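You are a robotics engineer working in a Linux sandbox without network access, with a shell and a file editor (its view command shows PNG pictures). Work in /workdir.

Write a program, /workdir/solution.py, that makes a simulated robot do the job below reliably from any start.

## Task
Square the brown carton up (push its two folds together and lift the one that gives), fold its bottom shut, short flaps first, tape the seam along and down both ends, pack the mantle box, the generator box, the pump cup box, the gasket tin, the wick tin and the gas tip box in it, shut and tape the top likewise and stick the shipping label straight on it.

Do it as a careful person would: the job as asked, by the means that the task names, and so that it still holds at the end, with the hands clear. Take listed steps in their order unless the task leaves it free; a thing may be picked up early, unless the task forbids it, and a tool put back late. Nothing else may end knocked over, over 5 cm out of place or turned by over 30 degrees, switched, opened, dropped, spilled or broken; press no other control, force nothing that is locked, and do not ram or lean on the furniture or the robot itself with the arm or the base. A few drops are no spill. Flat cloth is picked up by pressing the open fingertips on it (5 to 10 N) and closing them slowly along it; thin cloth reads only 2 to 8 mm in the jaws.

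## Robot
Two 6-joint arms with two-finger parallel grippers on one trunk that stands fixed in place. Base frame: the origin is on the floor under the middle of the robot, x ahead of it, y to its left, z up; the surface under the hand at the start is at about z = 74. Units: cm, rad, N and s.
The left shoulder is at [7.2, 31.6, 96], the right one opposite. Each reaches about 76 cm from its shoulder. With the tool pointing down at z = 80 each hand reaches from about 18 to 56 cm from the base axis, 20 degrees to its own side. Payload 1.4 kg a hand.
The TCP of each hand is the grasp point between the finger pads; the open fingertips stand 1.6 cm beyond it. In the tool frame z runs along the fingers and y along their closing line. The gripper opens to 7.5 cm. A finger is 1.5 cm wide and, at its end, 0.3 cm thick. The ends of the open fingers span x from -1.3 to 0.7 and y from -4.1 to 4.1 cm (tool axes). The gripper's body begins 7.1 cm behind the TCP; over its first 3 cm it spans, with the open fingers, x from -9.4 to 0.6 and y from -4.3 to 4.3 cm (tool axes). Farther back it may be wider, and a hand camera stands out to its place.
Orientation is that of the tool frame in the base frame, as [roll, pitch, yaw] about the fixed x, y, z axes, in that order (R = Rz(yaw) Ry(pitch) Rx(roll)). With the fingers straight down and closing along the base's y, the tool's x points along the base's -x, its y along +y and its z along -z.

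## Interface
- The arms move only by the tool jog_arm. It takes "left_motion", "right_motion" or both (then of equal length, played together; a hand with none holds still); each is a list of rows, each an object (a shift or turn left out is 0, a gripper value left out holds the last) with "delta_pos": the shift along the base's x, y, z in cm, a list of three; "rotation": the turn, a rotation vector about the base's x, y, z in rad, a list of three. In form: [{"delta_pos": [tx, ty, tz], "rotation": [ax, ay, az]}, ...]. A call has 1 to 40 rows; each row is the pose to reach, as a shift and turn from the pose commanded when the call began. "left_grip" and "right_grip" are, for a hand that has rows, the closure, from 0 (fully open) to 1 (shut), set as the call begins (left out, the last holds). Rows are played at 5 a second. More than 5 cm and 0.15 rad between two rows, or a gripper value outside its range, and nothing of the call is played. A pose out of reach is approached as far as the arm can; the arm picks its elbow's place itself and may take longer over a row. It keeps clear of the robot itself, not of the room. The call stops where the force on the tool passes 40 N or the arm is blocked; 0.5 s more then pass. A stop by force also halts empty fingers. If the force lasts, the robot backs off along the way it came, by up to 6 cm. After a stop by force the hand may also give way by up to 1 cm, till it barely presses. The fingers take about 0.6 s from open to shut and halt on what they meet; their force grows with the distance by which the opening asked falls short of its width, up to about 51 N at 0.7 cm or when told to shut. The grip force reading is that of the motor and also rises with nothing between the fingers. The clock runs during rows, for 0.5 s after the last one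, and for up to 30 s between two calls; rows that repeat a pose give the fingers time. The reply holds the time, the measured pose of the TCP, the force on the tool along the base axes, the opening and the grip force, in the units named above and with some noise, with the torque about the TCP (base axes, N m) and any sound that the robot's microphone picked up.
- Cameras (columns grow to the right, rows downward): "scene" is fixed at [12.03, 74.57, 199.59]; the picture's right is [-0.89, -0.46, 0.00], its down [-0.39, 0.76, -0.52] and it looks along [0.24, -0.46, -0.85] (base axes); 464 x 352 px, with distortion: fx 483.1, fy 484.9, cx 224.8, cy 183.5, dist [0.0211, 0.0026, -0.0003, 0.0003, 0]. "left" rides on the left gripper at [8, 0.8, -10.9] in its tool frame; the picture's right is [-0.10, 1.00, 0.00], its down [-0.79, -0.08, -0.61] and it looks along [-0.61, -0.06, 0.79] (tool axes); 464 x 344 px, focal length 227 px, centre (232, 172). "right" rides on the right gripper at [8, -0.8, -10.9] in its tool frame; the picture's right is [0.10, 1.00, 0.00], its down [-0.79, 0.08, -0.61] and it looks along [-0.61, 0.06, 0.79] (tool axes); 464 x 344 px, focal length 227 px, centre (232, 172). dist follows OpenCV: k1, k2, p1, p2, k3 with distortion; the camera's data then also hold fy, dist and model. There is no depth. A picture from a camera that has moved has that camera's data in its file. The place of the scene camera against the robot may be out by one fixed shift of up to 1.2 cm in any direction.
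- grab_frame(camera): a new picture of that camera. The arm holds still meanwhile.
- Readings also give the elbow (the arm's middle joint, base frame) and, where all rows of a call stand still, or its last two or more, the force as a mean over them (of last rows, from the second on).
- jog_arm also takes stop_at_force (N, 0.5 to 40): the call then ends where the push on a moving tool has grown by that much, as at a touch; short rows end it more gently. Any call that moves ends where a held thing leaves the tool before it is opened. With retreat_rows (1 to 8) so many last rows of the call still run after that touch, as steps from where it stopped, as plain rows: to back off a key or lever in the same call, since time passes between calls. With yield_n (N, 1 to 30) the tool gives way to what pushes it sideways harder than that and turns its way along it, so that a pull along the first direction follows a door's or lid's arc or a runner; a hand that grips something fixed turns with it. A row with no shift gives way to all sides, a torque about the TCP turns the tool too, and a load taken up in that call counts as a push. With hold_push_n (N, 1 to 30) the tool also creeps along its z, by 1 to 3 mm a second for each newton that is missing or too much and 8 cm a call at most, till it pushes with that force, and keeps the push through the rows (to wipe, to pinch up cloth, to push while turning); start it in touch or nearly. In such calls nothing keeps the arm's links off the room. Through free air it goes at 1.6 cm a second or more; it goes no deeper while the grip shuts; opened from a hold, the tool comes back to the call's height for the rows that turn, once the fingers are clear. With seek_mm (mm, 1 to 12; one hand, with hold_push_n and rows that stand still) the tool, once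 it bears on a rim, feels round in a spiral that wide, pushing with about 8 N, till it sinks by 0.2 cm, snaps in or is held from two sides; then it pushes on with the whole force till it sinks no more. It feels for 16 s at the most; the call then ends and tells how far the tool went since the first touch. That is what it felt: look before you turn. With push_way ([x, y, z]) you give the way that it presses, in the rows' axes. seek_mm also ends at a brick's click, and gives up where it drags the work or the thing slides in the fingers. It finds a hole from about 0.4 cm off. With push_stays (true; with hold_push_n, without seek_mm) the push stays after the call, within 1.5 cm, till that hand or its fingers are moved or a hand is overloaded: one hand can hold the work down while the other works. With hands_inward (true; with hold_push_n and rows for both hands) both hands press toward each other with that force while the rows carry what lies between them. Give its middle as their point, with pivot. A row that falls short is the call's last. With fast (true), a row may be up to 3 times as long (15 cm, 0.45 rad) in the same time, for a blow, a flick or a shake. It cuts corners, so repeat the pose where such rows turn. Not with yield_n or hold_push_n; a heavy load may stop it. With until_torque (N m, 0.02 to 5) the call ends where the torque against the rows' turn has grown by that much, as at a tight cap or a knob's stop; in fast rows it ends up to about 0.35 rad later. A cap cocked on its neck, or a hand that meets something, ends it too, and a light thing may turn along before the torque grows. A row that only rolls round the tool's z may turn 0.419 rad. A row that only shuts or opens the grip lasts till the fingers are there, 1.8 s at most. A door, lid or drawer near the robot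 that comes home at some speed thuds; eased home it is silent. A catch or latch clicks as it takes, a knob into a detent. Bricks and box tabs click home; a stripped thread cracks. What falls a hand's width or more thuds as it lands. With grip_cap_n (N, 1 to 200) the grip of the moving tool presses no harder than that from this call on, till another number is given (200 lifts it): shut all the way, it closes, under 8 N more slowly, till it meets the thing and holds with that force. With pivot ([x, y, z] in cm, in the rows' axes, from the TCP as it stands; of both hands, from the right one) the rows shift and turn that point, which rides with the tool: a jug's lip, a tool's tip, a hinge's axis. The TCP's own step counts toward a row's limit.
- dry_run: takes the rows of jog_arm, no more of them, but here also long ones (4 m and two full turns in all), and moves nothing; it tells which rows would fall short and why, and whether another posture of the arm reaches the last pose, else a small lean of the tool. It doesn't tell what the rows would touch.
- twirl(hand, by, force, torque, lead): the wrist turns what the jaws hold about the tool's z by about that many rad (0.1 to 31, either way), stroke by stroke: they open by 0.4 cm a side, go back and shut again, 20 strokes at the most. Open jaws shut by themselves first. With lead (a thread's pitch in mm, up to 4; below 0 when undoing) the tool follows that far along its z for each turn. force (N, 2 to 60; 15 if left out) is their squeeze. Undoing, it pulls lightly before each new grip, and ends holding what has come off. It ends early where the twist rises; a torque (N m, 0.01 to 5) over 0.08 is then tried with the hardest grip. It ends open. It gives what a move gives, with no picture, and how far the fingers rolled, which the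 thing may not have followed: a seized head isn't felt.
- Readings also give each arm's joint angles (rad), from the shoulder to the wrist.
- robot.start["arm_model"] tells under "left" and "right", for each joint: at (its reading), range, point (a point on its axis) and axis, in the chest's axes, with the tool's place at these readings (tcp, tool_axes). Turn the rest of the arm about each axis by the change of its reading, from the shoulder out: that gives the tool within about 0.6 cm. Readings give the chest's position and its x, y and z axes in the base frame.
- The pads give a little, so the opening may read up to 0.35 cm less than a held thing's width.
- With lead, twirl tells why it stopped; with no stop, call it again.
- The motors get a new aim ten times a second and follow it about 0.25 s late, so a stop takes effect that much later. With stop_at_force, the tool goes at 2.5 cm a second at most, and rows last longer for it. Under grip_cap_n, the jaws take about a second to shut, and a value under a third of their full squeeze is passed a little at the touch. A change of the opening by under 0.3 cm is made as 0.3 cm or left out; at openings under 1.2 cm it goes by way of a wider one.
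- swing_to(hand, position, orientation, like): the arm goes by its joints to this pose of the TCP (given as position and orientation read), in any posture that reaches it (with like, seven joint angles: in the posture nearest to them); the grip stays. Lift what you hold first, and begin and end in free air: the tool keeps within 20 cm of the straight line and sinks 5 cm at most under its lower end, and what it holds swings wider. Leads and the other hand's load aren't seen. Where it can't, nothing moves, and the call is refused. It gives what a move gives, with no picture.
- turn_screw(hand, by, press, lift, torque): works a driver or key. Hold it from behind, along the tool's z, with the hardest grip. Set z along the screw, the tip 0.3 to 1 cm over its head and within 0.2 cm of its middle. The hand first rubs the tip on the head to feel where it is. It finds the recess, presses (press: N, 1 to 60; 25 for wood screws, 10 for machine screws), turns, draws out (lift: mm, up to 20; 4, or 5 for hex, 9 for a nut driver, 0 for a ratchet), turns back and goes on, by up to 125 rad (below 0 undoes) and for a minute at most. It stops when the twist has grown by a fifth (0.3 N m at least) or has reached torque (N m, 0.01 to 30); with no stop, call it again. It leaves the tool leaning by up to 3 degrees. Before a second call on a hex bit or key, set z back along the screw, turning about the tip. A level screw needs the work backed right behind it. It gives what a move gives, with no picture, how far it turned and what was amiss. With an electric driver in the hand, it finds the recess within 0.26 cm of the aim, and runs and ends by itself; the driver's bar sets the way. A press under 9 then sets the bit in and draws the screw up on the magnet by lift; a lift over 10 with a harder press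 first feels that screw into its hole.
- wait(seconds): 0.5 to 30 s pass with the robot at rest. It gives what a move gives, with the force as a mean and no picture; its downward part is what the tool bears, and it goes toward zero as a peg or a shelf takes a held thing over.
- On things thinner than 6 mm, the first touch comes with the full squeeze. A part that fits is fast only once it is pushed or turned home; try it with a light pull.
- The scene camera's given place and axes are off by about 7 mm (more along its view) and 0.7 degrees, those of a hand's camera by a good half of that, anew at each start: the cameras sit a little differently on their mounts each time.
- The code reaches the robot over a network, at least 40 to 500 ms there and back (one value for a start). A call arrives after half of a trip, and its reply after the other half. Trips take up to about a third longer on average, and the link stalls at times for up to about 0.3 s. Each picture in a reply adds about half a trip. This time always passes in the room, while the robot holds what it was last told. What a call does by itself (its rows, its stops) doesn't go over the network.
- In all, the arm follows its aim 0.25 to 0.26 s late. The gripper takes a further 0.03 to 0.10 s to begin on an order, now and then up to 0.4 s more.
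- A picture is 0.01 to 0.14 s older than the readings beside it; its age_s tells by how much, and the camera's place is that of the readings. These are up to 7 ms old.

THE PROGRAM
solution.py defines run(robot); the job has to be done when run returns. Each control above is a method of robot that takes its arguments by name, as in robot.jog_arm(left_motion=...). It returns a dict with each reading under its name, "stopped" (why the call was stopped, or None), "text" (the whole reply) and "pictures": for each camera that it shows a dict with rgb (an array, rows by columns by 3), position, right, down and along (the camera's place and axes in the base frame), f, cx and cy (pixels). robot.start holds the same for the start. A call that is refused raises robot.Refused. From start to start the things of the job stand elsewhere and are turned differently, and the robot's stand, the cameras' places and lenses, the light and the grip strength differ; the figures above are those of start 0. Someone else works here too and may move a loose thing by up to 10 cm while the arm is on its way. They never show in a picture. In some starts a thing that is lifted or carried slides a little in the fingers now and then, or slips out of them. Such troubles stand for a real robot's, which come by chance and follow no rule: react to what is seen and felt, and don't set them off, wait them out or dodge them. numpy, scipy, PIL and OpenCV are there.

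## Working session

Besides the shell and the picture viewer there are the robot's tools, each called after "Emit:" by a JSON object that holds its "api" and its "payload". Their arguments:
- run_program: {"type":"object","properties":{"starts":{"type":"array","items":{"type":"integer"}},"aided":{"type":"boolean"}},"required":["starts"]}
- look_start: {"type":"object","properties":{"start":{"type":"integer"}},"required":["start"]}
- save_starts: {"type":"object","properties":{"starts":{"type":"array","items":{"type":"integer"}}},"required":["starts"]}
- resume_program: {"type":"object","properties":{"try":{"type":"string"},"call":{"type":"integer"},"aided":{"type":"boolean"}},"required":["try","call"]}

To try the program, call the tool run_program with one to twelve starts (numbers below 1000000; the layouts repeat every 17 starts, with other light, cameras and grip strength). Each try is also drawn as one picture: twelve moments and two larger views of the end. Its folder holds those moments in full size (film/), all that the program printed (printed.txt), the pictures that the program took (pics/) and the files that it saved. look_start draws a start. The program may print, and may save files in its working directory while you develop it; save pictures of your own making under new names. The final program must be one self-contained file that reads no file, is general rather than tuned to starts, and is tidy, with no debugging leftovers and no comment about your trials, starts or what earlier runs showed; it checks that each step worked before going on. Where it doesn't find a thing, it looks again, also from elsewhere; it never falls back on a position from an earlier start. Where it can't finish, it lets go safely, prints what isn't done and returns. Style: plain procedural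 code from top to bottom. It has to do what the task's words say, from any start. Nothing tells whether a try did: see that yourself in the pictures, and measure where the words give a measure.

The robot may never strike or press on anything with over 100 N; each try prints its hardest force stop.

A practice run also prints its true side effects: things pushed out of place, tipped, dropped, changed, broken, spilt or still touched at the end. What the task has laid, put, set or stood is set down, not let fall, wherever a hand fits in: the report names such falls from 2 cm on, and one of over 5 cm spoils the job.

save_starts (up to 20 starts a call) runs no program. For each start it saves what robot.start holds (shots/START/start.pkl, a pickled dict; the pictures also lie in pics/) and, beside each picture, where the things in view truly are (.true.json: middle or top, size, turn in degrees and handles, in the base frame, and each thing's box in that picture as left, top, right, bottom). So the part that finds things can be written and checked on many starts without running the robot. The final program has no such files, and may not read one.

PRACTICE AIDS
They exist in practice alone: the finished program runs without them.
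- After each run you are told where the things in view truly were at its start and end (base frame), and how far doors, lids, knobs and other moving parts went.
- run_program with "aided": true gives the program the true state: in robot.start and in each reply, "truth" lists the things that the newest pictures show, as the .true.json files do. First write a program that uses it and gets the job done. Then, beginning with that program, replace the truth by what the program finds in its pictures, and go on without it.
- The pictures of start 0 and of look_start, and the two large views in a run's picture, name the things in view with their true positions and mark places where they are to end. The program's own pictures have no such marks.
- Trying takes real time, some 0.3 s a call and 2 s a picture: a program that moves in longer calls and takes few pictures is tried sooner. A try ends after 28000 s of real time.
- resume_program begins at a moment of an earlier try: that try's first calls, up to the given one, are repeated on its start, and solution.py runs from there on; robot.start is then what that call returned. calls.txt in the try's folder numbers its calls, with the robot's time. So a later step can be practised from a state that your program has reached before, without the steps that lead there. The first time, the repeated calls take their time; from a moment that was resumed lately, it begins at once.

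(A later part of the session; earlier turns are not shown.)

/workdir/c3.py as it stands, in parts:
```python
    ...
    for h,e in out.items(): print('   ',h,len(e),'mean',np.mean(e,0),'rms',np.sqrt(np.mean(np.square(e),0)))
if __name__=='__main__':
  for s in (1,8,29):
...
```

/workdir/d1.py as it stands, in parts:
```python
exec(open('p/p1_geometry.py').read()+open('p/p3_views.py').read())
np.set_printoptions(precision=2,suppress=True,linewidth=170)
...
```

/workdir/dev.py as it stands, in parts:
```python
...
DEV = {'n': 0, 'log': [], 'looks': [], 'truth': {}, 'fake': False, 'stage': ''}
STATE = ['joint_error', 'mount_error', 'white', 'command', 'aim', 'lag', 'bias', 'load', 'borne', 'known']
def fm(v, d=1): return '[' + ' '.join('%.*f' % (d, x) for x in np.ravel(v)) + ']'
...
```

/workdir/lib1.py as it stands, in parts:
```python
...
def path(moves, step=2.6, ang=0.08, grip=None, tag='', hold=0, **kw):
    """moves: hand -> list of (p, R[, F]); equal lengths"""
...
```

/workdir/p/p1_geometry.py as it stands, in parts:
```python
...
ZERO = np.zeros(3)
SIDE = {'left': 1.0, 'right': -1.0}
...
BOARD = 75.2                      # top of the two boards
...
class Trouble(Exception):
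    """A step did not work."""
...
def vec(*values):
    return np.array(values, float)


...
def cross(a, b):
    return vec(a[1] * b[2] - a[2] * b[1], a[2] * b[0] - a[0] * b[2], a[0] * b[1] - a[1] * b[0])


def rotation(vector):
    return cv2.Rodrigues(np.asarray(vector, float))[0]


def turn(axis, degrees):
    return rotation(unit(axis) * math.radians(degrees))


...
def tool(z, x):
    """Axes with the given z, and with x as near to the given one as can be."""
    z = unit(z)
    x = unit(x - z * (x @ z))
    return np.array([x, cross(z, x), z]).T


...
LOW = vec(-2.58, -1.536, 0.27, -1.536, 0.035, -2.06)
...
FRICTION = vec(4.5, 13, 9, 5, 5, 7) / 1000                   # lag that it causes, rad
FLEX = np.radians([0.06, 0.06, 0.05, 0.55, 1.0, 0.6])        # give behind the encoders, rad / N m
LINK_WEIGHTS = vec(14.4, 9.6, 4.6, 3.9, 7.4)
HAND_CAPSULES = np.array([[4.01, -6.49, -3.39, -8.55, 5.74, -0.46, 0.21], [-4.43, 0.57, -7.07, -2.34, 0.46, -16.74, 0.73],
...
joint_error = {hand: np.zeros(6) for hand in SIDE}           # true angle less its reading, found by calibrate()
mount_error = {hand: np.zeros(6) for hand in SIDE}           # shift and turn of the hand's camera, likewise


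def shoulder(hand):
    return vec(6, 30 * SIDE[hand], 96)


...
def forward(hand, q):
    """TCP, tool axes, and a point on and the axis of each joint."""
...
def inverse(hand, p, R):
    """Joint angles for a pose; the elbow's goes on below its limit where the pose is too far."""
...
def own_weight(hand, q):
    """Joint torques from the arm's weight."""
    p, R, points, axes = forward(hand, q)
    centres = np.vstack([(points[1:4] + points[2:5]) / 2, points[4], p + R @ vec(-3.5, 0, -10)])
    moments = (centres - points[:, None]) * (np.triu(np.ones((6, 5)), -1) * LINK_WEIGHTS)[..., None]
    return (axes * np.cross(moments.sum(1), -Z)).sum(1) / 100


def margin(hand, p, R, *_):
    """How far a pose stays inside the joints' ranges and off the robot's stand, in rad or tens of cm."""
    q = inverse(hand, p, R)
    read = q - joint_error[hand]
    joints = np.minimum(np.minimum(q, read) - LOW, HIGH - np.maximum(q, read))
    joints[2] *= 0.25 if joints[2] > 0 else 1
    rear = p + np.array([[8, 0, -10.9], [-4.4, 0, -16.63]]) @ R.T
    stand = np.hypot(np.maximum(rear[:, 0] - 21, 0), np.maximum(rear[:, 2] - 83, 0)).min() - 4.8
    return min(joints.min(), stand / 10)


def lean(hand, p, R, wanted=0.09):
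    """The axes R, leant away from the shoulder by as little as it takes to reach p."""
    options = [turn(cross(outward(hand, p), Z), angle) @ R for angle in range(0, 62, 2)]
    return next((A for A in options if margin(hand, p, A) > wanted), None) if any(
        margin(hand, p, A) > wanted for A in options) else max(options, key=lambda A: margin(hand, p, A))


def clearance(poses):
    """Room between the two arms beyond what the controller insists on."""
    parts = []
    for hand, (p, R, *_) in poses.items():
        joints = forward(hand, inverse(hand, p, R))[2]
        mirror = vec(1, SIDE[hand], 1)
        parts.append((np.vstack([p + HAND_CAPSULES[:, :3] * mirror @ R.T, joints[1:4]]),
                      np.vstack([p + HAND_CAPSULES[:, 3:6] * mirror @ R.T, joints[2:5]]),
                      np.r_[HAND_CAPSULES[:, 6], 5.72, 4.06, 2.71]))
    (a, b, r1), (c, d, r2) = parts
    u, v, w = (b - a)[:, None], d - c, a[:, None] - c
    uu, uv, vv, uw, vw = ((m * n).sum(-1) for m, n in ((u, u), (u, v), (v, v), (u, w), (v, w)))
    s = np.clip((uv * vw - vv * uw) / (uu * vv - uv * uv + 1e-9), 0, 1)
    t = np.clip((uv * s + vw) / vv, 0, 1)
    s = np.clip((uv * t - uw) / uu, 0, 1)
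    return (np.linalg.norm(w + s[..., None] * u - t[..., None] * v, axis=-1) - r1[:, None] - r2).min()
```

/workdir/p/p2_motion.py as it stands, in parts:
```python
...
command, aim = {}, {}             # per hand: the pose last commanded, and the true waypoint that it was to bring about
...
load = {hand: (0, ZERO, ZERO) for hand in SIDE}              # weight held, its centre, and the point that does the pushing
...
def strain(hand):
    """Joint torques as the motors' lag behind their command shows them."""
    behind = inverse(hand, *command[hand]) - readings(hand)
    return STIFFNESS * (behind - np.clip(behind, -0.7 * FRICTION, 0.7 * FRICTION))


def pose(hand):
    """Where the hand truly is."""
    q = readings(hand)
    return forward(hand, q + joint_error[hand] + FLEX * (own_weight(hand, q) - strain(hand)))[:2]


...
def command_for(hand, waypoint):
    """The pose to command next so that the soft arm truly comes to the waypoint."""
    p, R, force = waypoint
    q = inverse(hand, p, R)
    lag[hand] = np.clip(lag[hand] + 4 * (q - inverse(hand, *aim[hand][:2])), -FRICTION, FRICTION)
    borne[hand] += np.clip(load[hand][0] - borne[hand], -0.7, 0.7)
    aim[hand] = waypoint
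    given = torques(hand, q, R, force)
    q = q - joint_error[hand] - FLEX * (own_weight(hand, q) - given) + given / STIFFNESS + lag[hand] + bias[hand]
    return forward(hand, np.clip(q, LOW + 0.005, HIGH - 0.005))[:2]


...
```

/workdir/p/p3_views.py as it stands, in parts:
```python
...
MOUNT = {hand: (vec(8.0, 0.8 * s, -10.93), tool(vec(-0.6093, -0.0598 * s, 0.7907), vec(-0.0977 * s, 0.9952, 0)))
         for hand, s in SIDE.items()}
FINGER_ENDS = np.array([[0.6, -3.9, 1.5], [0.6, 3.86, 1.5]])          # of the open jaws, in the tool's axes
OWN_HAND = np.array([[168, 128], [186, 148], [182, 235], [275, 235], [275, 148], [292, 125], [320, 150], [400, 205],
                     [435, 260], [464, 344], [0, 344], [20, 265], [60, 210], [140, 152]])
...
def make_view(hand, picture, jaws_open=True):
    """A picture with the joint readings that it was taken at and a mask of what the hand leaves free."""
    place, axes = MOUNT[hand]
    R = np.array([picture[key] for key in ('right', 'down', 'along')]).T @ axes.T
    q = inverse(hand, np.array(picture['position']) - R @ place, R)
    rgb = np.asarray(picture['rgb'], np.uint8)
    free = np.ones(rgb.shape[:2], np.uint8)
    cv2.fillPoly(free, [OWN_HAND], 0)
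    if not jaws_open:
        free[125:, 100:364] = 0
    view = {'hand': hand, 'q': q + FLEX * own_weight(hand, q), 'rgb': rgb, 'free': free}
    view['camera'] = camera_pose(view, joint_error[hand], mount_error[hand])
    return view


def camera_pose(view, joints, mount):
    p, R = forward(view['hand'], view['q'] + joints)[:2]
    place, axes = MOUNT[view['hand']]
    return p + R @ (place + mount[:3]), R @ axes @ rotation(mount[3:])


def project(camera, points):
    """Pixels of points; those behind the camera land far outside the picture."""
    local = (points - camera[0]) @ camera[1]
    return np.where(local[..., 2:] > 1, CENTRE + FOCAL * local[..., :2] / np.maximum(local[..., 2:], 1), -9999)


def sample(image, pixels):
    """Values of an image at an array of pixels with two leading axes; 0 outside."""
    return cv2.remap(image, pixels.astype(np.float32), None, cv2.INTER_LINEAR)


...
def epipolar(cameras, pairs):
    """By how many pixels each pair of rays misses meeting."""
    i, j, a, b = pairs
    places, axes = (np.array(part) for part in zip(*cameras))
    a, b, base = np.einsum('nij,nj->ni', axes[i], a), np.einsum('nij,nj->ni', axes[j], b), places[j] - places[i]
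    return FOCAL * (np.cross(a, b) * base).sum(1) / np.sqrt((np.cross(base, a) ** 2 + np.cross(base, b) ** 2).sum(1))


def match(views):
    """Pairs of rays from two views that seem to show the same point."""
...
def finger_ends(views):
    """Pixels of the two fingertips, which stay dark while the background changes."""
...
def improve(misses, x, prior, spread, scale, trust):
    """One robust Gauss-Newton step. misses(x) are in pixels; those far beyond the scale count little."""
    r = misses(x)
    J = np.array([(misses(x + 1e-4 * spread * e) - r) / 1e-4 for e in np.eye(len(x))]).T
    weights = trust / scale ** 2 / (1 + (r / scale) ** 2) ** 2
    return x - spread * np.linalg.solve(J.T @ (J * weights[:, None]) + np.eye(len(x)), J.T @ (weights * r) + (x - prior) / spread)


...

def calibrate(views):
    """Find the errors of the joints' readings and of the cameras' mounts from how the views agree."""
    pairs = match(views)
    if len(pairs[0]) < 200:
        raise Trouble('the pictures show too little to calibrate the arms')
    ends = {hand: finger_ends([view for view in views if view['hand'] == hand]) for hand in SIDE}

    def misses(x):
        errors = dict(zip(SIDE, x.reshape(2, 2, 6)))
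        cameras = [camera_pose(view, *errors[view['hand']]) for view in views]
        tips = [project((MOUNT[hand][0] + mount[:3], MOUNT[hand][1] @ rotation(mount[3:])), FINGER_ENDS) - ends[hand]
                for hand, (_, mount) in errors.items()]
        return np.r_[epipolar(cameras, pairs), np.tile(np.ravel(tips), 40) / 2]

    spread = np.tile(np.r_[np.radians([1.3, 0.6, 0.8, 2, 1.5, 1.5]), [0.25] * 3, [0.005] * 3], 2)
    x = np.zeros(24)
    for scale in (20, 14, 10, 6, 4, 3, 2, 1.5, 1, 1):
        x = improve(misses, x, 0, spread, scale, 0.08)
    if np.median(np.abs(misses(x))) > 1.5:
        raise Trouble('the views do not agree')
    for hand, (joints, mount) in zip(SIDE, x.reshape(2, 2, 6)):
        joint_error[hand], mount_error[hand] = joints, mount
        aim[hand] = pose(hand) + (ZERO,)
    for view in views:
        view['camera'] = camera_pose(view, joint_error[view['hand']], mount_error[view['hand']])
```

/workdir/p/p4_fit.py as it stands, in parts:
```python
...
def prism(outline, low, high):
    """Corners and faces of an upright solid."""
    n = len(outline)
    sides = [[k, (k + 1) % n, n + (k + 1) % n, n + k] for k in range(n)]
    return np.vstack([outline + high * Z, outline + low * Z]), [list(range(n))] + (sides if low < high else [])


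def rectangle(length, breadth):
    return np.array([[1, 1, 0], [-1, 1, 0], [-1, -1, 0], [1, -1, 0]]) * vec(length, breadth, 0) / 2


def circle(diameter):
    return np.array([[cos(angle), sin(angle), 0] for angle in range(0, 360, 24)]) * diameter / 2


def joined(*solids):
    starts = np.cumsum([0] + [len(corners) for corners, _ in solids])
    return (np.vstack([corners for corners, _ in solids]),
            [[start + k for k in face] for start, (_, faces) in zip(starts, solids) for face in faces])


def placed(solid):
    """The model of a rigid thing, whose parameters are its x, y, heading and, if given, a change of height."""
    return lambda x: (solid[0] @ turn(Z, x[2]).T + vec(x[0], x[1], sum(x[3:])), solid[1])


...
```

```bash
cd /workdir
python3 - <<'EOF'
import re
def sub(f,a,b):
    s=open(f).read(); assert s.count(a)==1,(f,a,s.count(a)); open(f,'w').write(s.replace(a,b))
f='p/p1_geometry.py'
sub(f,"""FLEX = np.radians([0.06, 0.06, 0.05, 0.55, 1.0, 0.6])        # give behind the encoders, rad / N m
""","""FLEX = np.radians([0.06, 0.06, 0.05, 0.25, 0.75, 0.65])      # give behind the encoders, rad / N m
PLAY = np.radians([0, 0.06, 0.02, 0.16, 0.15, 0.06])
""")
sub(f,"""mount_error = {hand: np.zeros(6) for hand in SIDE}           # shift and turn of the hand's camera, likewise


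def shoulder(hand):
    return vec(6, 30 * SIDE[hand], 96)
""","""base_error = {hand: ZERO for hand in SIDE}                   # shift of the whole arm, likewise
mount_error = {hand: np.zeros(6) for hand in SIDE}           # shift and turn of the hand's camera, likewise


def shoulder(hand):
    return vec(6, 30 * SIDE[hand], 96) + base_error[hand]
""")
sub(f,'''def margin(hand, p, R, *_):''','''def give(torques):
    return FLEX * torques + PLAY * np.tanh(torques / 0.05)


def margin(hand, p, R, *_):''')
sub(f,'''    rear = p + np.array([[8, 0, -10.9], [-4.4, 0, -16.63]]) @ R.T
''','''    p, R = forward(hand, read)[:2] if q[2] > LOW[2] else (p, R)
    rear = p - base_error[hand] + np.array([[8, 0, -10.9], [-4.4, 0, -16.63]]) @ R.T
''')
sub(f,'''    return next((A for A in options if margin(hand, p, A) > wanted), None) if any(
        margin(hand, p, A) > wanted for A in options) else max(options, key=lambda A: margin(hand, p, A))
''','''    for A in options:
        if margin(hand, p, A) > wanted:
            return A
    return max(options, key=lambda A: margin(hand, p, A))
''')
sub(f,'''        joints = forward(hand, inverse(hand, p, R))[2]
''','''        p, joints = p - base_error[hand], forward(hand, inverse(hand, p, R))[2] - base_error[hand]
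''')
sub(f,'"""Room between the two arms beyond what the controller insists on."""','"""Room between the two arms, at commanded poses, beyond what the controller insists on."""')
f='p/p2_motion.py'
sub(f,"FLEX * (own_weight(hand, q) - strain(hand))","give(own_weight(hand, q) - strain(hand))")
sub(f,"FLEX * (own_weight(hand, q) - given)","give(own_weight(hand, q) - given)")
f='p/p3_views.py'
sub(f,"np.array(picture['position']) - R @ place, R)","np.array(picture['position']) - R @ place + base_error[hand], R)")
sub(f,"""q + FLEX * own_weight(hand, q), 'rgb': rgb, 'free': free}
    view['camera'] = camera_pose(view, joint_error[hand], mount_error[hand])
    return view


def camera_pose(view, joints, mount):
    p, R = forward(view['hand'], view['q'] + joints)[:2]
    place, axes = MOUNT[view['hand']]
    return p + R @ (place + mount[:3]), R @ axes @ rotation(mount[3:])
""","""q + give(own_weight(hand, q)), 'rgb': rgb, 'free': free}
    view['camera'] = camera_pose(view)
    return view


def mounted(hand):
    \"\"\"The camera's place and axes in the tool's.\"\"\"
    return MOUNT[hand][0] + mount_error[hand][:3], MOUNT[hand][1] @ rotation(mount_error[hand][3:])


def camera_pose(view):
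    p, R = forward(view['hand'], view['q'] + joint_error[view['hand']])[:2]
    place, axes = mounted(view['hand'])
    return p + R @ place, R @ axes
""")
s=open(f).read(); i=s.index('def calibrate(views)')
s=s[:i]+'''def adopt(errors):
    """Set the errors of both arms. The readings are true, or nearly so, at one mark on the table."""
    for hand, values in zip(SIDE, errors.reshape(2, -1)):
        joint_error[hand], mount_error[hand], base_error[hand] = values[:6], values[6:12], ZERO
        mark = MARK * (1, SIDE[hand], 1)
        q = inverse(hand, mark, tool(-Z, -X))
        base_error[hand] = mark + values[12:] - forward(hand, q + values[:6] + give(own_weight(hand, q)))[0]


def calibrate(views):
    """Find the errors of the joints' readings and of the cameras' mounts from how the views agree."""
    pairs = match(views)
    if len(pairs[0]) < 200:
        raise Trouble('the pictures show too little to calibrate the arms')
    ends = {hand: finger_ends([view for view in views if view['hand'] == hand]) for hand in SIDE}

    def misses(errors):
        adopt(errors)
        tips = [project(mounted(hand), FINGER_ENDS) - ends[hand] for hand in SIDE]
        return np.r_[epipolar([camera_pose(view) for view in views], pairs), np.tile(np.ravel(tips), 40) / 2]

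    spread = np.tile(np.r_[np.radians([0.3, 0.3, 0.3, 2, 1.7, 2]), [0.25] * 3, [0.004] * 3, [0.2] * 3], 2)
    errors = np.zeros(len(spread))
    for scale in (20, 14, 10, 6, 4, 3, 2, 1.5, 1, 1):
        errors = improve(misses, errors, 0, spread, scale, 0.08)
    agreed = np.median(np.abs(misses(errors))) < 1.5
    for hand in SIDE:
        command[hand] = (command[hand][0] + base_error[hand], command[hand][1])
        aim[hand] = pose(hand) + (ZERO,)
    for view in views:
        view['camera'] = camera_pose(view)
    if not agreed:
        raise Trouble('the views do not agree')
'''
s=s.replace("OWN_HAND =","MARK = vec(46.5, 24, 75)\nOWN_HAND =",1)
open(f,'w').write(s)
sub('dev.py',"['joint_error', 'mount_error',","['joint_error', 'base_error', 'mount_error',")
EOF
cat > off.py <<'EOF'
"""offline access to a run"""
import glob,pickle,cv2,numpy as np,json,os
np.set_printoptions(precision=2,suppress=True,linewidth=170)
def source(): return ''.join(open(f).read() for f in sorted(glob.glob('/workdir/p/p*.py')))
def folder(s): return glob.glob('/workdir/runs/11[234]_start%d'%s)[0]
KEYS=('joint_error','base_error','mount_error','white')
def restore(g,run,stage='survey',keys=KEYS+('known',)):
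    st=pickle.load(open(run+'/states.pkl','rb'))[stage]
    for a in keys: g[a].update(st[a])
def looks(g,run,stage=None):
    L=[l for l in pickle.load(open(run+'/dev.pkl','rb'))['looks'] if stage in (None,l['stage'])]
    V=[dict(g['make_view'](l['hand'],dict(l['cam'],rgb=cv2.imdecode(l['png'],1)),l['w']>7),n=l['n'],truth=l['truth'],stage=l['stage']) for l in L if l['hand']!='scene']
    return V,{k:o for l in L for k,o in l['truth'].items()}
def surveyed(g,s,again=False):
    """views of survey s under the present calibration code (cached)"""
    f='/workdir/v/cal_%d.pkl'%s
    if again or not os.path.exists(f):
        for h in g['SIDE']:
            g['joint_error'][h]=np.zeros(6); g['mount_error'][h]=np.zeros(6); g['base_error'][h]=np.zeros(3); g['white'][h]=np.zeros(2); g['command'][h]=(np.zeros(3),np.eye(3))
        V,T=looks(g,folder(s)); keep=g['pose']; g['pose']=lambda h:(); g['calibrate'](V); g['pose']=keep; g['balance'](V)
        pickle.dump({k:g[k] for k in KEYS},open(f,'wb'))
    for k,v in pickle.load(open(f,'rb')).items(): g[k].update(v)
    return looks(g,folder(s))
def fm(v,d=1): return '['+' '.join('%.*f'%(d,x) for x in np.ravel(v))+']'
EOF
cat > t.py <<'EOF'
from off import *
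import time,sys
exec(source()); g=globals()
IT={'mantle box':('red',rectangle(7,5),3),'generator box':('blue',rectangle(9,2.6),2.4),'pump cup box':('green',rectangle(5,4),2.8),'gasket tin':('yellow',circle(5),2.4),'wick tin':('black',circle(4.2),3.2)}
for s in map(int,sys.argv[1:]):
    t0=time.time(); V,T=surveyed(g,s,True); t1=time.time()-t0; D=[]
    for n,(c,o,h) in IT.items():
        if n not in T: continue
        tc=np.array(T[n]['centre']); y,sc=fit(placed(prism(o,BOARD,BOARD+h)),[tc[0],tc[1],T[n]['yaw'],0],[1.2,1.2,3,.6],V,c,24)
        D.append([y[0]-tc[0],y[1]-tc[1],y[3]])
    n='shipping label'; tc=np.array(T[n]['centre']); y,sc=fit(placed(prism(rectangle(7.6,11.4),tc[2],tc[2])),[tc[0],tc[1],T[n]['yaw'],0],[1.2,1.2,3,.6],V,'white',24)
    print(s,'%.0fs'%t1,fm(np.median(D,0),2),fm([y[0]-tc[0],y[1]-tc[1],y[3]],2),fm(np.degrees(joint_error['left'])),fm(np.degrees(joint_error['right'])),flush=True)
EOF
cat > par.sh <<'EOF'
#!/bin/bash
# par.sh script.py [starts...] : run over starts on 2 cores
s=$1; shift; L=(${@:-0 1 2 3 4 5 6 7 8 9 10 11 12 13 14 15 16}); n=$(( (${#L[@]}+1)/2 ))
export OMP_NUM_THREADS=1 OPENBLAS_NUM_THREADS=1
python3 $s ${L[@]:0:$n} > v/a.txt 2>&1 & python3 $s ${L[@]:$n} > v/b.txt 2>&1; wait; cat v/a.txt v/b.txt
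EOF
chmod +x par.sh; ./par.sh t.py
```

```text
0 3s [-0.32 -0.20 -0.26] [0.21 0.05 0.08] [-0.1 -0.1 -0.1 3.7 0.2 0.2] [-0.2 -0.1 0.1 0.1 -1.5 2.3]
1 3s [0.06 -0.12 -0.41] [-0.19 -0.04 -0.04] [-0.3 -0.5 -0.0 -3.1 -2.8 -1.6] [-0.2 -0.1 0.1 -0.3 -0.8 0.6]
2 3s [-0.45 0.18 -0.15] [0.26 0.23 -0.34] [0.0 -0.3 0.1 -1.3 1.7 2.0] [-0.2 -0.3 0.3 -3.0 -1.6 -5.5]
3 3s [-0.08 0.20 0.04] [0.22 0.48 0.28] [-0.2 -0.2 -0.2 -1.4 0.0 1.9] [-0.3 -0.1 0.1 1.8 -3.5 2.6]
4 2s [-0.30 -0.01 0.11] [0.36 0.24 -0.02] [0.1 -0.5 -0.1 -3.0 1.4 2.9] [-0.2 -0.1 0.1 -3.2 -1.7 -0.1]
5 2s [0.10 -0.16 0.19] [0.07 0.28 0.13] [-0.2 -0.2 0.0 1.6 -0.6 0.4] [-0.2 0.1 -0.1 1.0 -0.3 -1.8]
6 2s [-0.29 -0.11 -0.08] [0.09 0.05 0.07] [-0.1 -0.1 0.0 2.9 -0.1 -1.0] [-0.2 0.3 0.1 -1.0 -2.6 -0.9]
7 2s [-0.09 0.14 0.19] [0.16 0.18 -0.03] [-0.1 -0.2 0.0 -1.0 -0.2 -2.0] [-0.2 -0.1 -0.1 -0.3 -3.1 -3.8]
8 3s [-0.03 0.01 0.08] [-0.18 0.27 -0.01] [-0.2 -0.3 -0.0 0.8 -0.4 -0.4] [-0.1 -0.3 -0.0 1.5 0.8 0.8]
9 3s [-0.09 -0.23 0.11] [0.02 0.17 0.10] [0.0 -0.2 -0.0 2.9 1.7 1.3] [-0.1 -0.0 -0.1 -1.1 -0.9 -0.5]
10 3s [-0.21 -0.13 -0.12] [-0.06 0.08 -0.28] [-0.3 0.1 0.2 0.1 -1.3 -3.0] [-0.2 -0.1 -0.1 -4.5 -1.7 1.0]
11 3s [-0.19 -0.30 -0.21] [0.04 0.08 0.01] [0.1 -0.0 0.1 1.3 1.6 1.3] [-0.0 -0.1 -0.0 -0.9 -0.2 2.5]
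12 3s [-0.11 -0.21 -0.28] [0.22 0.02 -0.23] [-0.0 0.0 0.1 2.4 -0.5 -2.4] [-0.1 0.4 0.0 -2.5 -1.0 -0.0]
13 3s [-0.25 0.06 -0.15] [0.06 0.44 -0.24] [-0.1 -0.0 0.1 2.0 -0.4 3.0] [-0.2 0.1 0.1 2.4 -1.1 -1.0]
14 3s [-0.43 -0.31 -0.07] [-0.11 0.29 0.12] [0.0 0.0 0.0 1.6 1.2 -1.6] [-0.0 -0.0 0.2 1.3 -0.8 0.0]
15 3s [-0.23 -0.11 0.08] [0.09 0.43 -0.00] [0.0 -0.2 -0.1 1.2 0.4 1.0] [-0.2 -0.2 0.2 1.3 -1.9 -3.4]
16 2s [-0.12 -0.10 0.18] [-0.03 0.39 -0.01] [-0.1 0.1 0.2 1.8 -0.6 0.7] [-0.0 0.7 0.2 2.0 -0.2 -1.5]
```

```bash
cd /workdir && cat an17.py; python3 an17.py; cat mont.py
```

```text
exec(open('lib0.py').read())
from lay import load
N=['mantle box','generator box','pump cup box','gasket tin','wick tin','gas tip box']
d=load(3); print([k for k in d if 'carton' not in k])
B=[o for k,o in d.items() if 'board' in k or 'order' in k][0]; print(B)
Rb=turn(Z,B['yaw']); loc=np.array([(np.array(d[n]['centre'])-B['centre'])@Rb for n in N]); print(loc, [d[n]['yaw']-B['yaw'] for n in N],[d[n]['size'] for n in N])
for s in range(17):
    d=load(s); ok=[i for i,n in enumerate(N) if n in d]; P=np.array([d[N[i]]['centre'] for i in ok]); L=loc[ok]
    a=(L-L.mean(0))[:,:2]; b=(P-P.mean(0))[:,:2]; th=math.degrees(math.atan2((a[:,0]*b[:,1]-a[:,1]*b[:,0]).sum(),(a*b).sum())); R=turn(Z,th); c=P.mean(0)-R@L.mean(0)
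    res=np.abs((P-c)@R-L)[:,:2].max()
    cs=[c+R@vec(i*B['size'][0]/2,j*B['size'][1]/2,0) for i,j in ((1,1),(1,-1),(-1,-1),(-1,1))]
    pts=np.array([cs[i]+(cs[(i+1)%4]-cs[i])*t for i in range(4) for t in np.linspace(0,1,20)])
    lab=d.get('shipping label',{'centre':[0,0,0],'yaw':0}); ci=d.get('brown carton inside',{'yaw':0,'top':[0,0]})
    e=lambda a,b:pts[(pts[:,0]>a)&(pts[:,0]<b),1].min(initial=99)
    print(s,'board',c[:2].round(),'yaw %.0f res %.1f'%(th,res),'right edge x<54: %.0f all %.0f'%(e(28,54),e(0,99)),'| label',lab['centre'][:2],lab['yaw'],'edge~%.0f toolL %.0f'%(lab['centre'][0]-17,lab['centre'][1]+23.4),'| r',np.hypot(P[:,0]-6,P[:,1]-30).round(),'carton',ci['top'][:2],ci['yaw'])
def need(p,f,want=.07):
    w=np.cross(Z,f)
    for a in range(0,40,1):
        if ik('left',p,turn(w,-a)@tool(-Z,-f))[1]>want: return a
    return 99
for yaw in (0,15):
  f=turn(Z,yaw)@X; w=np.cross(Z,f)
  for c in ((42,4),(42,0),(40,0),(42,-3),(38,-3)):
    print(yaw,c,*[[need(vec(*c,z)+1.6*f+y*w,f) for z in (77,80,83,86,90,96)] for y in (-3,3)])
['mantle box', 'generator box', 'pump cup box', 'gasket tin', 'wick tin', 'gas tip box', 'shipping label', 'order board']
{'name': 'order board', 'centre': [40.8, 35.4, 74.6], 'size': [21.0, 32.0, 1.2], 'yaw': -108.0, 'tilt': 0, 'foot_top_z': [74.0, 75.2], 'box': [212, 0, 397, 188]}
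[[ -5.04  10.98   2.1 ]
 [ -4.48 -10.5    1.8 ]
 [  5.46  11.03   2.  ]
 [ -5.53   0.52   1.8 ]
 [  5.51   0.53   2.2 ]
 [  6.47 -10.52   1.9 ]] [-2.0, -2.0, 2.0, -2.0, 2.0, 3.0] [[7.0, 5.0, 3.0], [9.0, 2.6, 2.4], [5.0, 4.0, 2.8], [5.0, 5.0, 2.4], [4.2, 4.2, 3.2], [4.2, 3.6, 2.6]]
0 board [52. 40.] yaw 177 res 0.1 right edge x<54: 24 all 23 | label [48.1, -40.1] -91.0 edge~31 toolL -17 | r [51. 55. 40. 52. 42. 45.] carton [36.2, 9.5] -90.0
1 board [55. 40.] yaw 69 res 0.0 right edge x<54: 30 all 25 | label [54.4, -39.9] -89.0 edge~37 toolL -16 | r [39. 58. 45. 47. 53. 63.] carton [46.9, 9.9] -88.0
2 board [54. 35.] yaw 169 res 0.0 right edge x<54: 19 all 17 | label [51.0, -51.5] -90.0 edge~34 toolL -28 | r [51. 56. 41. 53. 43. 46.] carton [42.5, -0.2] -90.0
3 board [41. 35.] yaw -108 res 0.0 right edge x<54: 20 all 20 | label [39.0, -53.0] -90.0 edge~22 toolL -30 | r [47. 29. 44. 38. 34. 23.] carton [35.7, 4.9] -106.0
4 board [38. 47.] yaw -161 res 0.0 right edge x<54: 28 all 28 | label [42.8, -41.4] -90.0 edge~26 toolL -18 | r [41. 43. 31. 42. 31. 33.] carton [37.1, 11.5] -104.0
5 board [40. 30.] yaw 125 res 0.1 right edge x<54: 12 all 12 | label [39.8, -58.0] -91.0 edge~23 toolL -35 | r [30. 45. 22. 37. 30. 40.] carton [30.0, -0.8] -103.0
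6 board [46. 37.] yaw -98 res 0.1 right edge x<54: 25 all 24 | label [44.4, -46.3] -88.0 edge~27 toolL -23 | r [52. 32. 50. 43. 40. 29.] carton [39.3, 7.7] -93.0
7 board [46. 35.] yaw -143 res 0.0 right edge x<54: 16 all 16 | label [0, 0] 0 edge~-17 toolL 23 | r [51. 41. 43. 45. 36. 30.] carton [41.4, -14.6] 13.0
8 board [40. 41.] yaw 71 res 0.1 right edge x<54: 26 all 26 | label [41.0, -46.5] -90.0 edge~24 toolL -23 | r [24. 43. 32. 33. 39. 48.] carton [32.5, 4.8] -90.0
9 board [45. 33.] yaw -150 res 0.0 right edge x<54: 13 all 13 | label [47.5, -49.8] -90.0 edge~30 toolL -26 | r [49. 40. 41. 45. 35. 30.] carton [36.4, 0.4] -94.0
10 board [50. 24.] yaw -170 res 0.0 right edge x<54: 7 all 7 | label [52.7, -56.0] -89.0 edge~36 toolL -33 | r [53. 47. 44. 49. 39. 36.] carton [40.9, -6.2] -86.0
11 board [46. 43.] yaw -159 res 0.1 right edge x<54: 25 all 25 | label [47.4, -41.4] -89.0 edge~30 toolL -18 | r [49. 48. 39. 48. 37. 37.] carton [34.9, 12.0] -90.0
12 board [51. 50.] yaw -31 res 0.1 right edge x<54: 31 all 31 | label [50.8, -36.5] -86.0 edge~34 toolL -13 | r [56. 38. 61. 47. 53. 46.] carton [44.3, 13.5] -61.0
13 board [53. 37.] yaw -159 res 0.1 right edge x<54: 18 all 18 | label [50.7, -50.2] -86.0 edge~34 toolL -27 | r [56. 51. 47. 53. 43. 40.] carton [46.0, 3.1] -98.0
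14 board [48. 42.] yaw -21 res 0.1 right edge x<54: 24 all 24 | label [49.1, -43.0] -91.0 edge~32 toolL -20 | r [48. 35. 55. 40. 49. 45.] carton [41.0, 11.0] -95.0
15 board [46. 44.] yaw 179 res 0.0 right edge x<54: 28 all 28 | label [51.0, -41.5] -90.0 edge~34 toolL -18 | r [46. 51. 35. 48. 38. 42.] carton [42.5, 9.8] -90.0
16 board [45. 26.] yaw -94 res 0.0 right edge x<54: 15 all 14 | label [0, 0] 0 edge~-17 toolL 23 | r [51. 29. 51. 40. 41. 30.] carton [35.7, -0.7] -91.0
0 (42, 4) [0, 0, 0, 1, 5, 14] [0, 0, 0, 0, 0, 7]
0 (42, 0) [3, 4, 6, 8, 13, 21] [0, 0, 0, 0, 2, 11]
0 (40, 0) [0, 0, 1, 3, 8, 17] [0, 0, 0, 0, 0, 8]
0 (42, -3) [9, 10, 12, 15, 19, 28] [0, 0, 0, 3, 7, 15]
0 (38, -3) [0, 1, 3, 5, 10, 20] [0, 0, 0, 0, 0, 9]
15 (42, 4) [0, 0, 0, 0, 5, 16] [0, 0, 0, 0, 0, 6]
15 (42, 0) [1, 3, 5, 8, 14, 25] [0, 0, 0, 0, 0, 11]
15 (40, 0) [0, 0, 0, 2, 8, 20] [0, 0, 0, 0, 0, 7]
15 (42, -3) [9, 11, 14, 17, 23, 35] [0, 0, 0, 0, 3, 15]
15 (38, -3) [0, 0, 0, 4, 10, 24] [0, 0, 0, 0, 0, 8]
import sys,cv2,numpy as np
out=sys.argv[1];cols=int(sys.argv[2]);sc=float(sys.argv[3])
ims=[]
for f in sys.argv[4:]:
    im=cv2.imread(f)
    im=cv2.resize(im,None,fx=sc,fy=sc,interpolation=cv2.INTER_CUBIC if sc>1 else cv2.INTER_AREA)
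    cv2.putText(im,f.split('/')[-1][:-4],(3,14),0,0.5,(0,255,255),1)
    ims.append(im)
H=max(i.shape[0] for i in ims);W=max(i.shape[1] for i in ims)
ims=[cv2.copyMakeBorder(i,0,H-i.shape[0],0,W-i.shape[1],0) for i in ims]
while len(ims)%cols: ims.append(ims[0]*0)
cv2.imwrite(out,np.vstack([np.hstack(ims[i:i+cols]) for i in range(0,len(ims),cols)]))
```

```bash
cd /workdir && cat > mosaic.py <<'EOF'
from off import *
import sys
exec(source()); g=globals()
def mosaic(V,z=75.2,cell=.3,x=(14,86),y=(-72,72)):
    P=np.dstack(np.meshgrid(np.arange(x[1],x[0],-cell),np.arange(y[1],y[0],-cell),[z],indexing='ij')); tot=0;w=1e-6
    for v in V:
        px=project(v['camera'],P); s=v['camera'][0]-P; k=sample(v['free'],px)*(s[...,2]/np.linalg.norm(s,axis=2))**8
        tot=tot+k[...,None]*sample(v['rgb'].astype(np.float32),px); w=w+k
    return (tot/w[...,None]).clip(0,255).astype(np.uint8)[...,::-1].copy()
if __name__=='__main__':
    T=[]
    for s in map(int,sys.argv[1:]):
        V,_=surveyed(g,s); im=mosaic(V); cv2.putText(im,str(s),(3,16),0,.6,(0,255,255),2)
        for x in (20,30,40,50,60,70): cv2.putText(im,'-%d'%x,(236,int((86-x)/.3)+3),0,.3,(0,0,255),1)
        T.append(im)
    while len(T)%3: T.append(T[0]*0)
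    cv2.imwrite('v/m.png',np.vstack([np.hstack(T[i:i+3]) for i in range(0,len(T),3)]))
EOF
python3 mosaic.py 0 1 2 3 4 5 6 7 8 9 10 11 12 13 14 15 16
```

```text
(no output)
```

View /workdir/v/m.png

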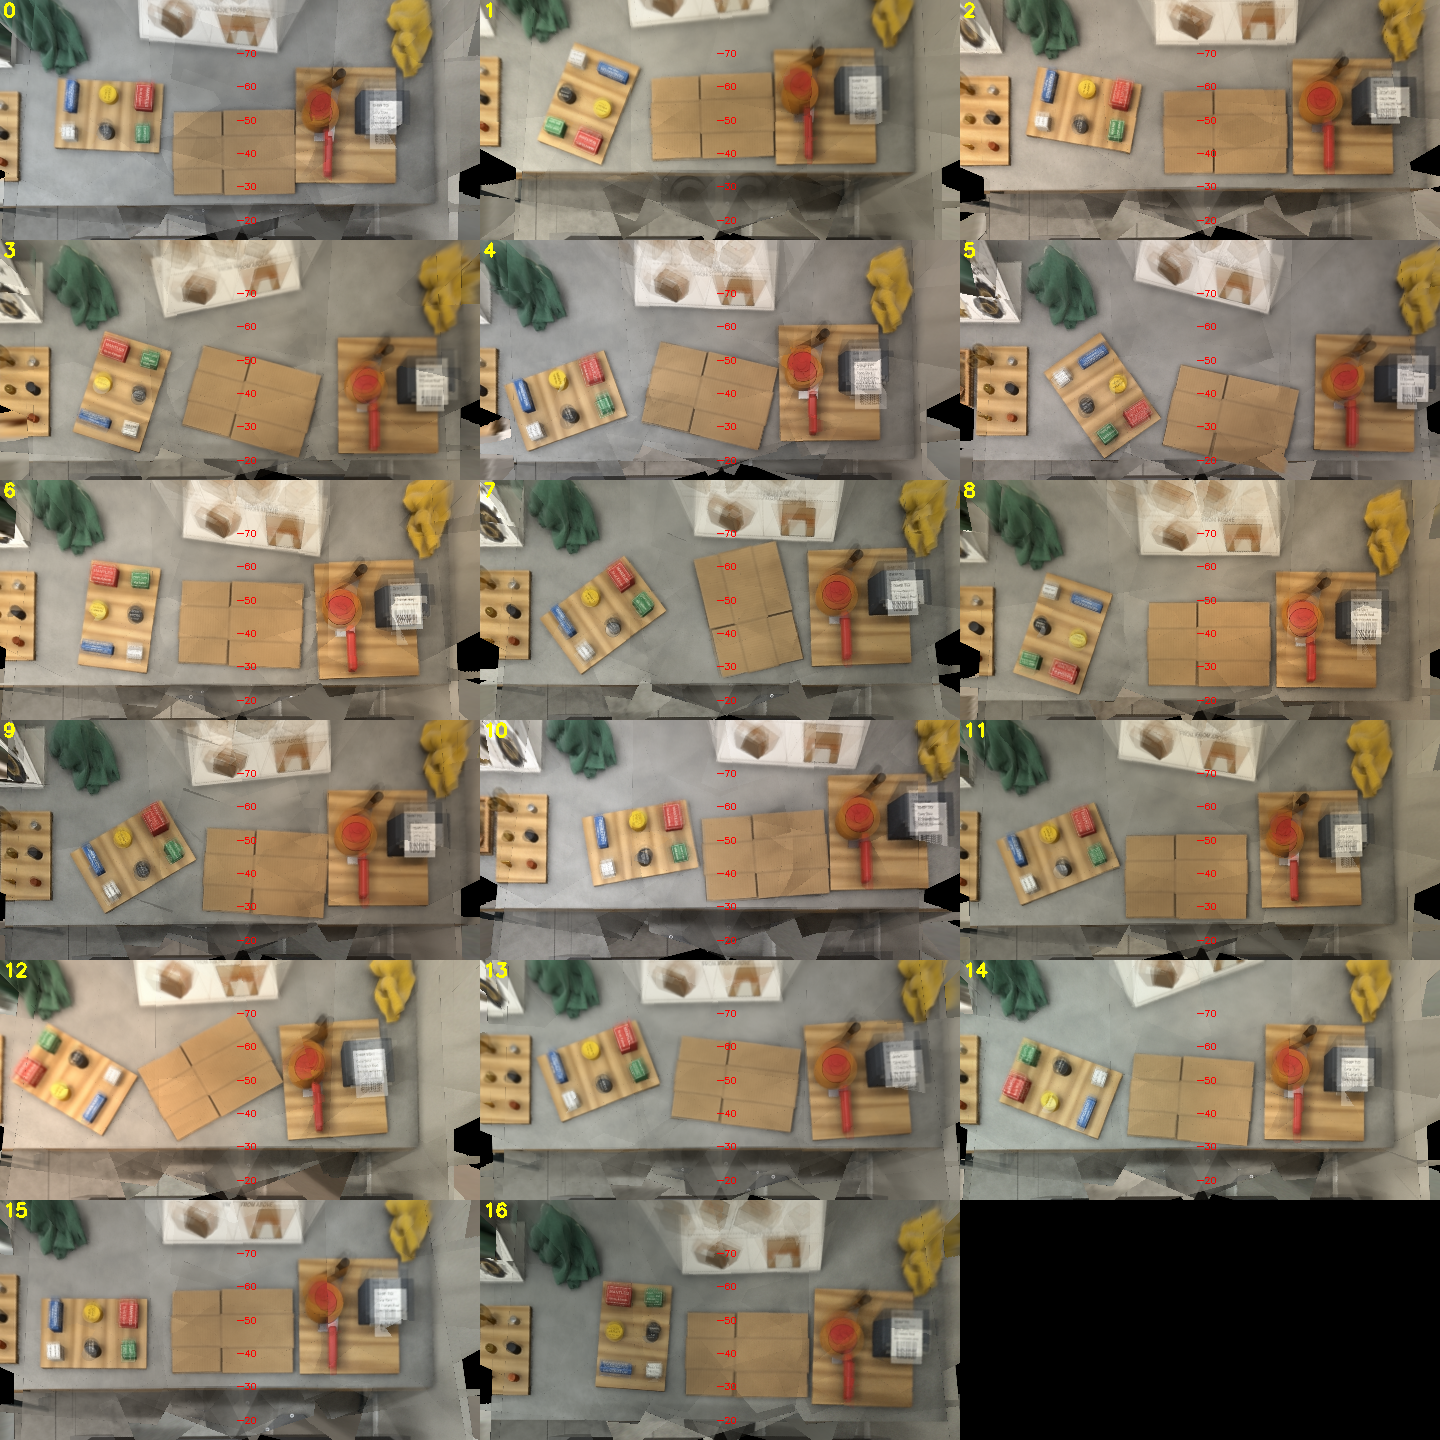

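```bash
cd /workdir && python3 - <<'EOF'
from off import *
exec(source()); g=globals()
V,T=surveyed(g,15)
for k,o in T.items():
    print(k,{a:b for a,b in o.items() if a not in('name','box')})
EOF
ls runs/072_start1 runs/072_start1/film | head -40
```

```text
brown carton {'centre': [47.0, 9.8, 74.2], 'size': [22.0, 10.1, 0.4], 'yaw': -90.0, 'tilt': 0, 'foot_top_z': [74.0, 74.3]}
mantle box {'centre': [51.4, 33.1, 76.7], 'size': [7.0, 5.0, 3.0], 'yaw': 177.0, 'tilt': 0, 'foot_top_z': [75.2, 78.2]}
brown carton inside {'top': [42.5, 9.8, 81.8], 'size': [20.8, 13.8], 'yaw': -90.0}
generator box {'centre': [51.1, 54.6, 76.4], 'size': [9.0, 2.6, 2.4], 'yaw': 178.0, 'tilt': 0, 'foot_top_z': [75.2, 77.6]}
pump cup box {'centre': [40.9, 33.2, 76.6], 'size': [5.0, 4.0, 2.8], 'yaw': -178.0, 'tilt': 0, 'foot_top_z': [75.2, 78.0]}
gasket tin {'centre': [52.0, 43.6, 76.4], 'size': [5.0, 5.0, 2.4], 'yaw': 177.0, 'tilt': 0, 'foot_top_z': [75.2, 77.6]}
wick tin {'centre': [41.0, 43.7, 76.8], 'size': [4.2, 4.2, 3.2], 'yaw': -178.0, 'tilt': 0, 'foot_top_z': [75.2, 78.4]}
gas tip box {'centre': [40.1, 54.7, 76.5], 'size': [4.2, 3.6, 2.6], 'yaw': -178.0, 'tilt': 0, 'foot_top_z': [75.2, 77.8]}
shipping label {'centre': [51.0, -41.5, 82.7], 'size': [7.6, 11.4, 0.0], 'yaw': -90.0, 'tilt': 0, 'foot_top_z': [82.6, 82.8]}
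brown carton left bottom flap {'centre': [38.5, 13.3, 74.8], 'handles': [[35.5, 10.9, 74.9]], 'moves': 'turns', 'axis': [0.0, -1.0, 0.03], 'pivot': [42.3, 13.3, 74.8], 'now': 0.0, 'shut_open': [90.0, 0.0]}
brown carton back bottom flap {'centre': [38.1, -5.2, 75.1], 'handles': [[35.1, -8.7, 75.1]], 'moves': 'turns', 'axis': [0.0, -1.0, 0.0], 'pivot': [41.9, -5.2, 75.1], 'now': 0.0, 'shut_open': [90.0, 0.0]}
brown carton front bottom flap {'centre': [38.1, 9.8, 74.2], 'handles': [[35.1, 13.4, 74.2]], 'moves': 'turns', 'axis': [0.0, 1.0, 0.0], 'pivot': [41.9, 9.8, 74.2], 'now': 0.0, 'shut_open': [90.0, 0.0]}
brown carton left wall {'centre': [47.0, 13.3, 74.8], 'moves': 'turns', 'axis': [-1.0, 0.0, 0.0], 'pivot': [47.0, 5.8, 74.9], 'now': 2.0, 'shut_open': [90.0, 0.0]}
red tape gun {'centre': [50.4, -25.9, 78.1], 'size': [30.7, 12.5, 5.8], 'yaw': 0.0, 'tilt': 0, 'foot_top_z': [75.2, 81.0], 'handles': [[41.0, -27.7, 78.1]]}
brown carton back wall {'centre': [47.0, -5.2, 75.1], 'moves': 'turns', 'axis': [-1.0, 0.0, 0.0], 'pivot': [47.0, -16.2, 74.9], 'now': 178.0, 'shut_open': [90.0, 0.0]}
label feeder {'centre': [53.6, -41.5, 78.9], 'size': [12.0, 11.8, 7.5], 'yaw': -90.0, 'tilt': 0, 'foot_top_z': [75.2, 82.7]}
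packing tool board {'centre': [51.5, -33.0, 74.6], 'size': [30.0, 35.0, 1.2], 'yaw': -90.0, 'tilt': 0, 'foot_top_z': [74.0, 75.2]}
order board {'centre': [46.5, 44.1, 74.6], 'size': [21.0, 32.0, 1.2], 'yaw': 179.0, 'tilt': 0, 'foot_top_z': [74.0, 75.2]}
brown carton left top flap {'centre': [55.5, 13.3, 74.8], 'handles': [[58.5, 13.3, 74.8]], 'moves': 'turns', 'axis': [0.0, 1.0, -0.03], 'pivot': [51.7, 13.3, 74.8], 'now': 0.0, 'shut_open': [90.0, 0.0]}
brown carton front top flap {'centre': [55.9, 9.8, 74.2], 'handles': [[58.9, 9.8, 74.2]], 'moves': 'turns', 'axis': [0.0, -1.0, 0.0], 'pivot': [52.1, 9.8, 74.2], 'now': 0.0, 'shut_open': [90.0, 0.0]}
brown carton back top flap {'centre': [55.9, -5.2, 75.1], 'handles': [[58.9, -5.2, 75.1]], 'moves': 'turns', 'axis': [0.0, 1.0, 0.0], 'pivot': [52.1, -5.2, 75.1], 'now': 0.0, 'shut_open': [90.0, 0.0]}
runs/072_start1:
calls.txt
film
film.png
log.pkl
pics
printed.txt
solution.py
states.pkl

runs/072_start1/film:
00_139s.png
01_154s.png
02_165s.png
03_180s.png
04_190s.png
05_203s.png
06_217s.png
07_230s.png
08_239s.png
09_256s.png
10_271s.png
11_282s.png
```

```bash
cd /workdir && cat > p/p5_things.py <<'EOF'


# ---------------------------------------------------------------- the things of the job

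ORDER = {'mantle box': ('red', 7, 5, 3), 'generator box': ('blue', 9, 2.6, 2.4), 'pump cup box': ('green', 5, 4, 2.8),
         'gasket tin': ('yellow', 5, 5, 2.4), 'wick tin': ('black', 4.2, 4.2, 3.2), 'gas tip box': ('white', 4.2, 3.6, 2.6)}
ORDER_BOARD, TOOL_BOARD, FLAT, LABEL = rectangle(21, 32), rectangle(35, 30), rectangle(25.1, 37), rectangle(11.4, 7.6)
FEEDER_TOP, GUN_MIDDLE = 82.7, 78.1
GUN = joined(prism(circle(10.5) + vec(-10.7, 5.6, 0), 75.7, 80.5), prism(rectangle(12, 2.1) + vec(-23.3, 2.8, 0), 76.6, 79.6))
EOF
cat > ov.py <<'EOF'
from off import *
def draw(g,v,solid,col=(0,255,0),sc=2,im=None):
    if im is None: im=cv2.resize(v['rgb'][...,::-1],None,fx=sc,fy=sc,interpolation=cv2.INTER_CUBIC)
    c,F=solid; place=v['camera'][0]
    for i,j in {tuple(sorted(p)) for f in F for p in zip(f,f[1:]+f[:1])}:
        P=np.linspace(c[i],c[j],14); ok=~g['covered'](P-place,c-place,F,.985); px=(g['project'](v['camera'],P)+.5)*sc-.5
        for k in range(13):
            if ok[k] and ok[k+1] and px[k:k+2].min()>-2000: cv2.line(im,tuple((px[k]*8).astype(int)),tuple((px[k+1]*8).astype(int)),col,1,cv2.LINE_AA,3)
    return im
def crop(g,v,im,solid,sc=2,size=(420,320)):
    px=g['project'](v['camera'],solid[0])*sc; c=(px.min(0)+px.max(0))/2
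    return cv2.getRectSubPix(im,size,(float(np.clip(c[0],size[0]/2,464*sc-size[0]/2)),float(np.clip(c[1],size[1]/2,344*sc-size[1]/2))))
def sheet(T,cols,f='v/m.png'):
    T=list(T)
    while len(T)%cols: T.append(T[0]*0)
    cv2.imwrite(f,np.vstack([np.hstack(T[i:i+cols]) for i in range(0,len(T),cols)]))
def shown(g,v,solid):
    px=g['project'](v['camera'],solid[0])[None]; return g['sample'](v['free'],px).mean()
EOF
cat > t.py <<'EOF'
from ov import *
exec(source()); g=globals()
V,T=surveyed(g,15); o=T['red tape gun']; f=turn(Z,o['yaw'])@X; r=np.array(o['centre'])+14.15*f-5.05*cross(Z,f)
S=placed(GUN)([r[0],r[1],o['yaw']])
V=sorted(V,key=lambda v:-shown(g,v,S)+np.linalg.norm(v['camera'][0]-r)/500)[:6]
sheet([crop(g,v,draw(g,v,S,sc=2.5),S,2.5,(520,420)) for v in V],3)
EOF
python3 t.py
```

```text
(no output)
```

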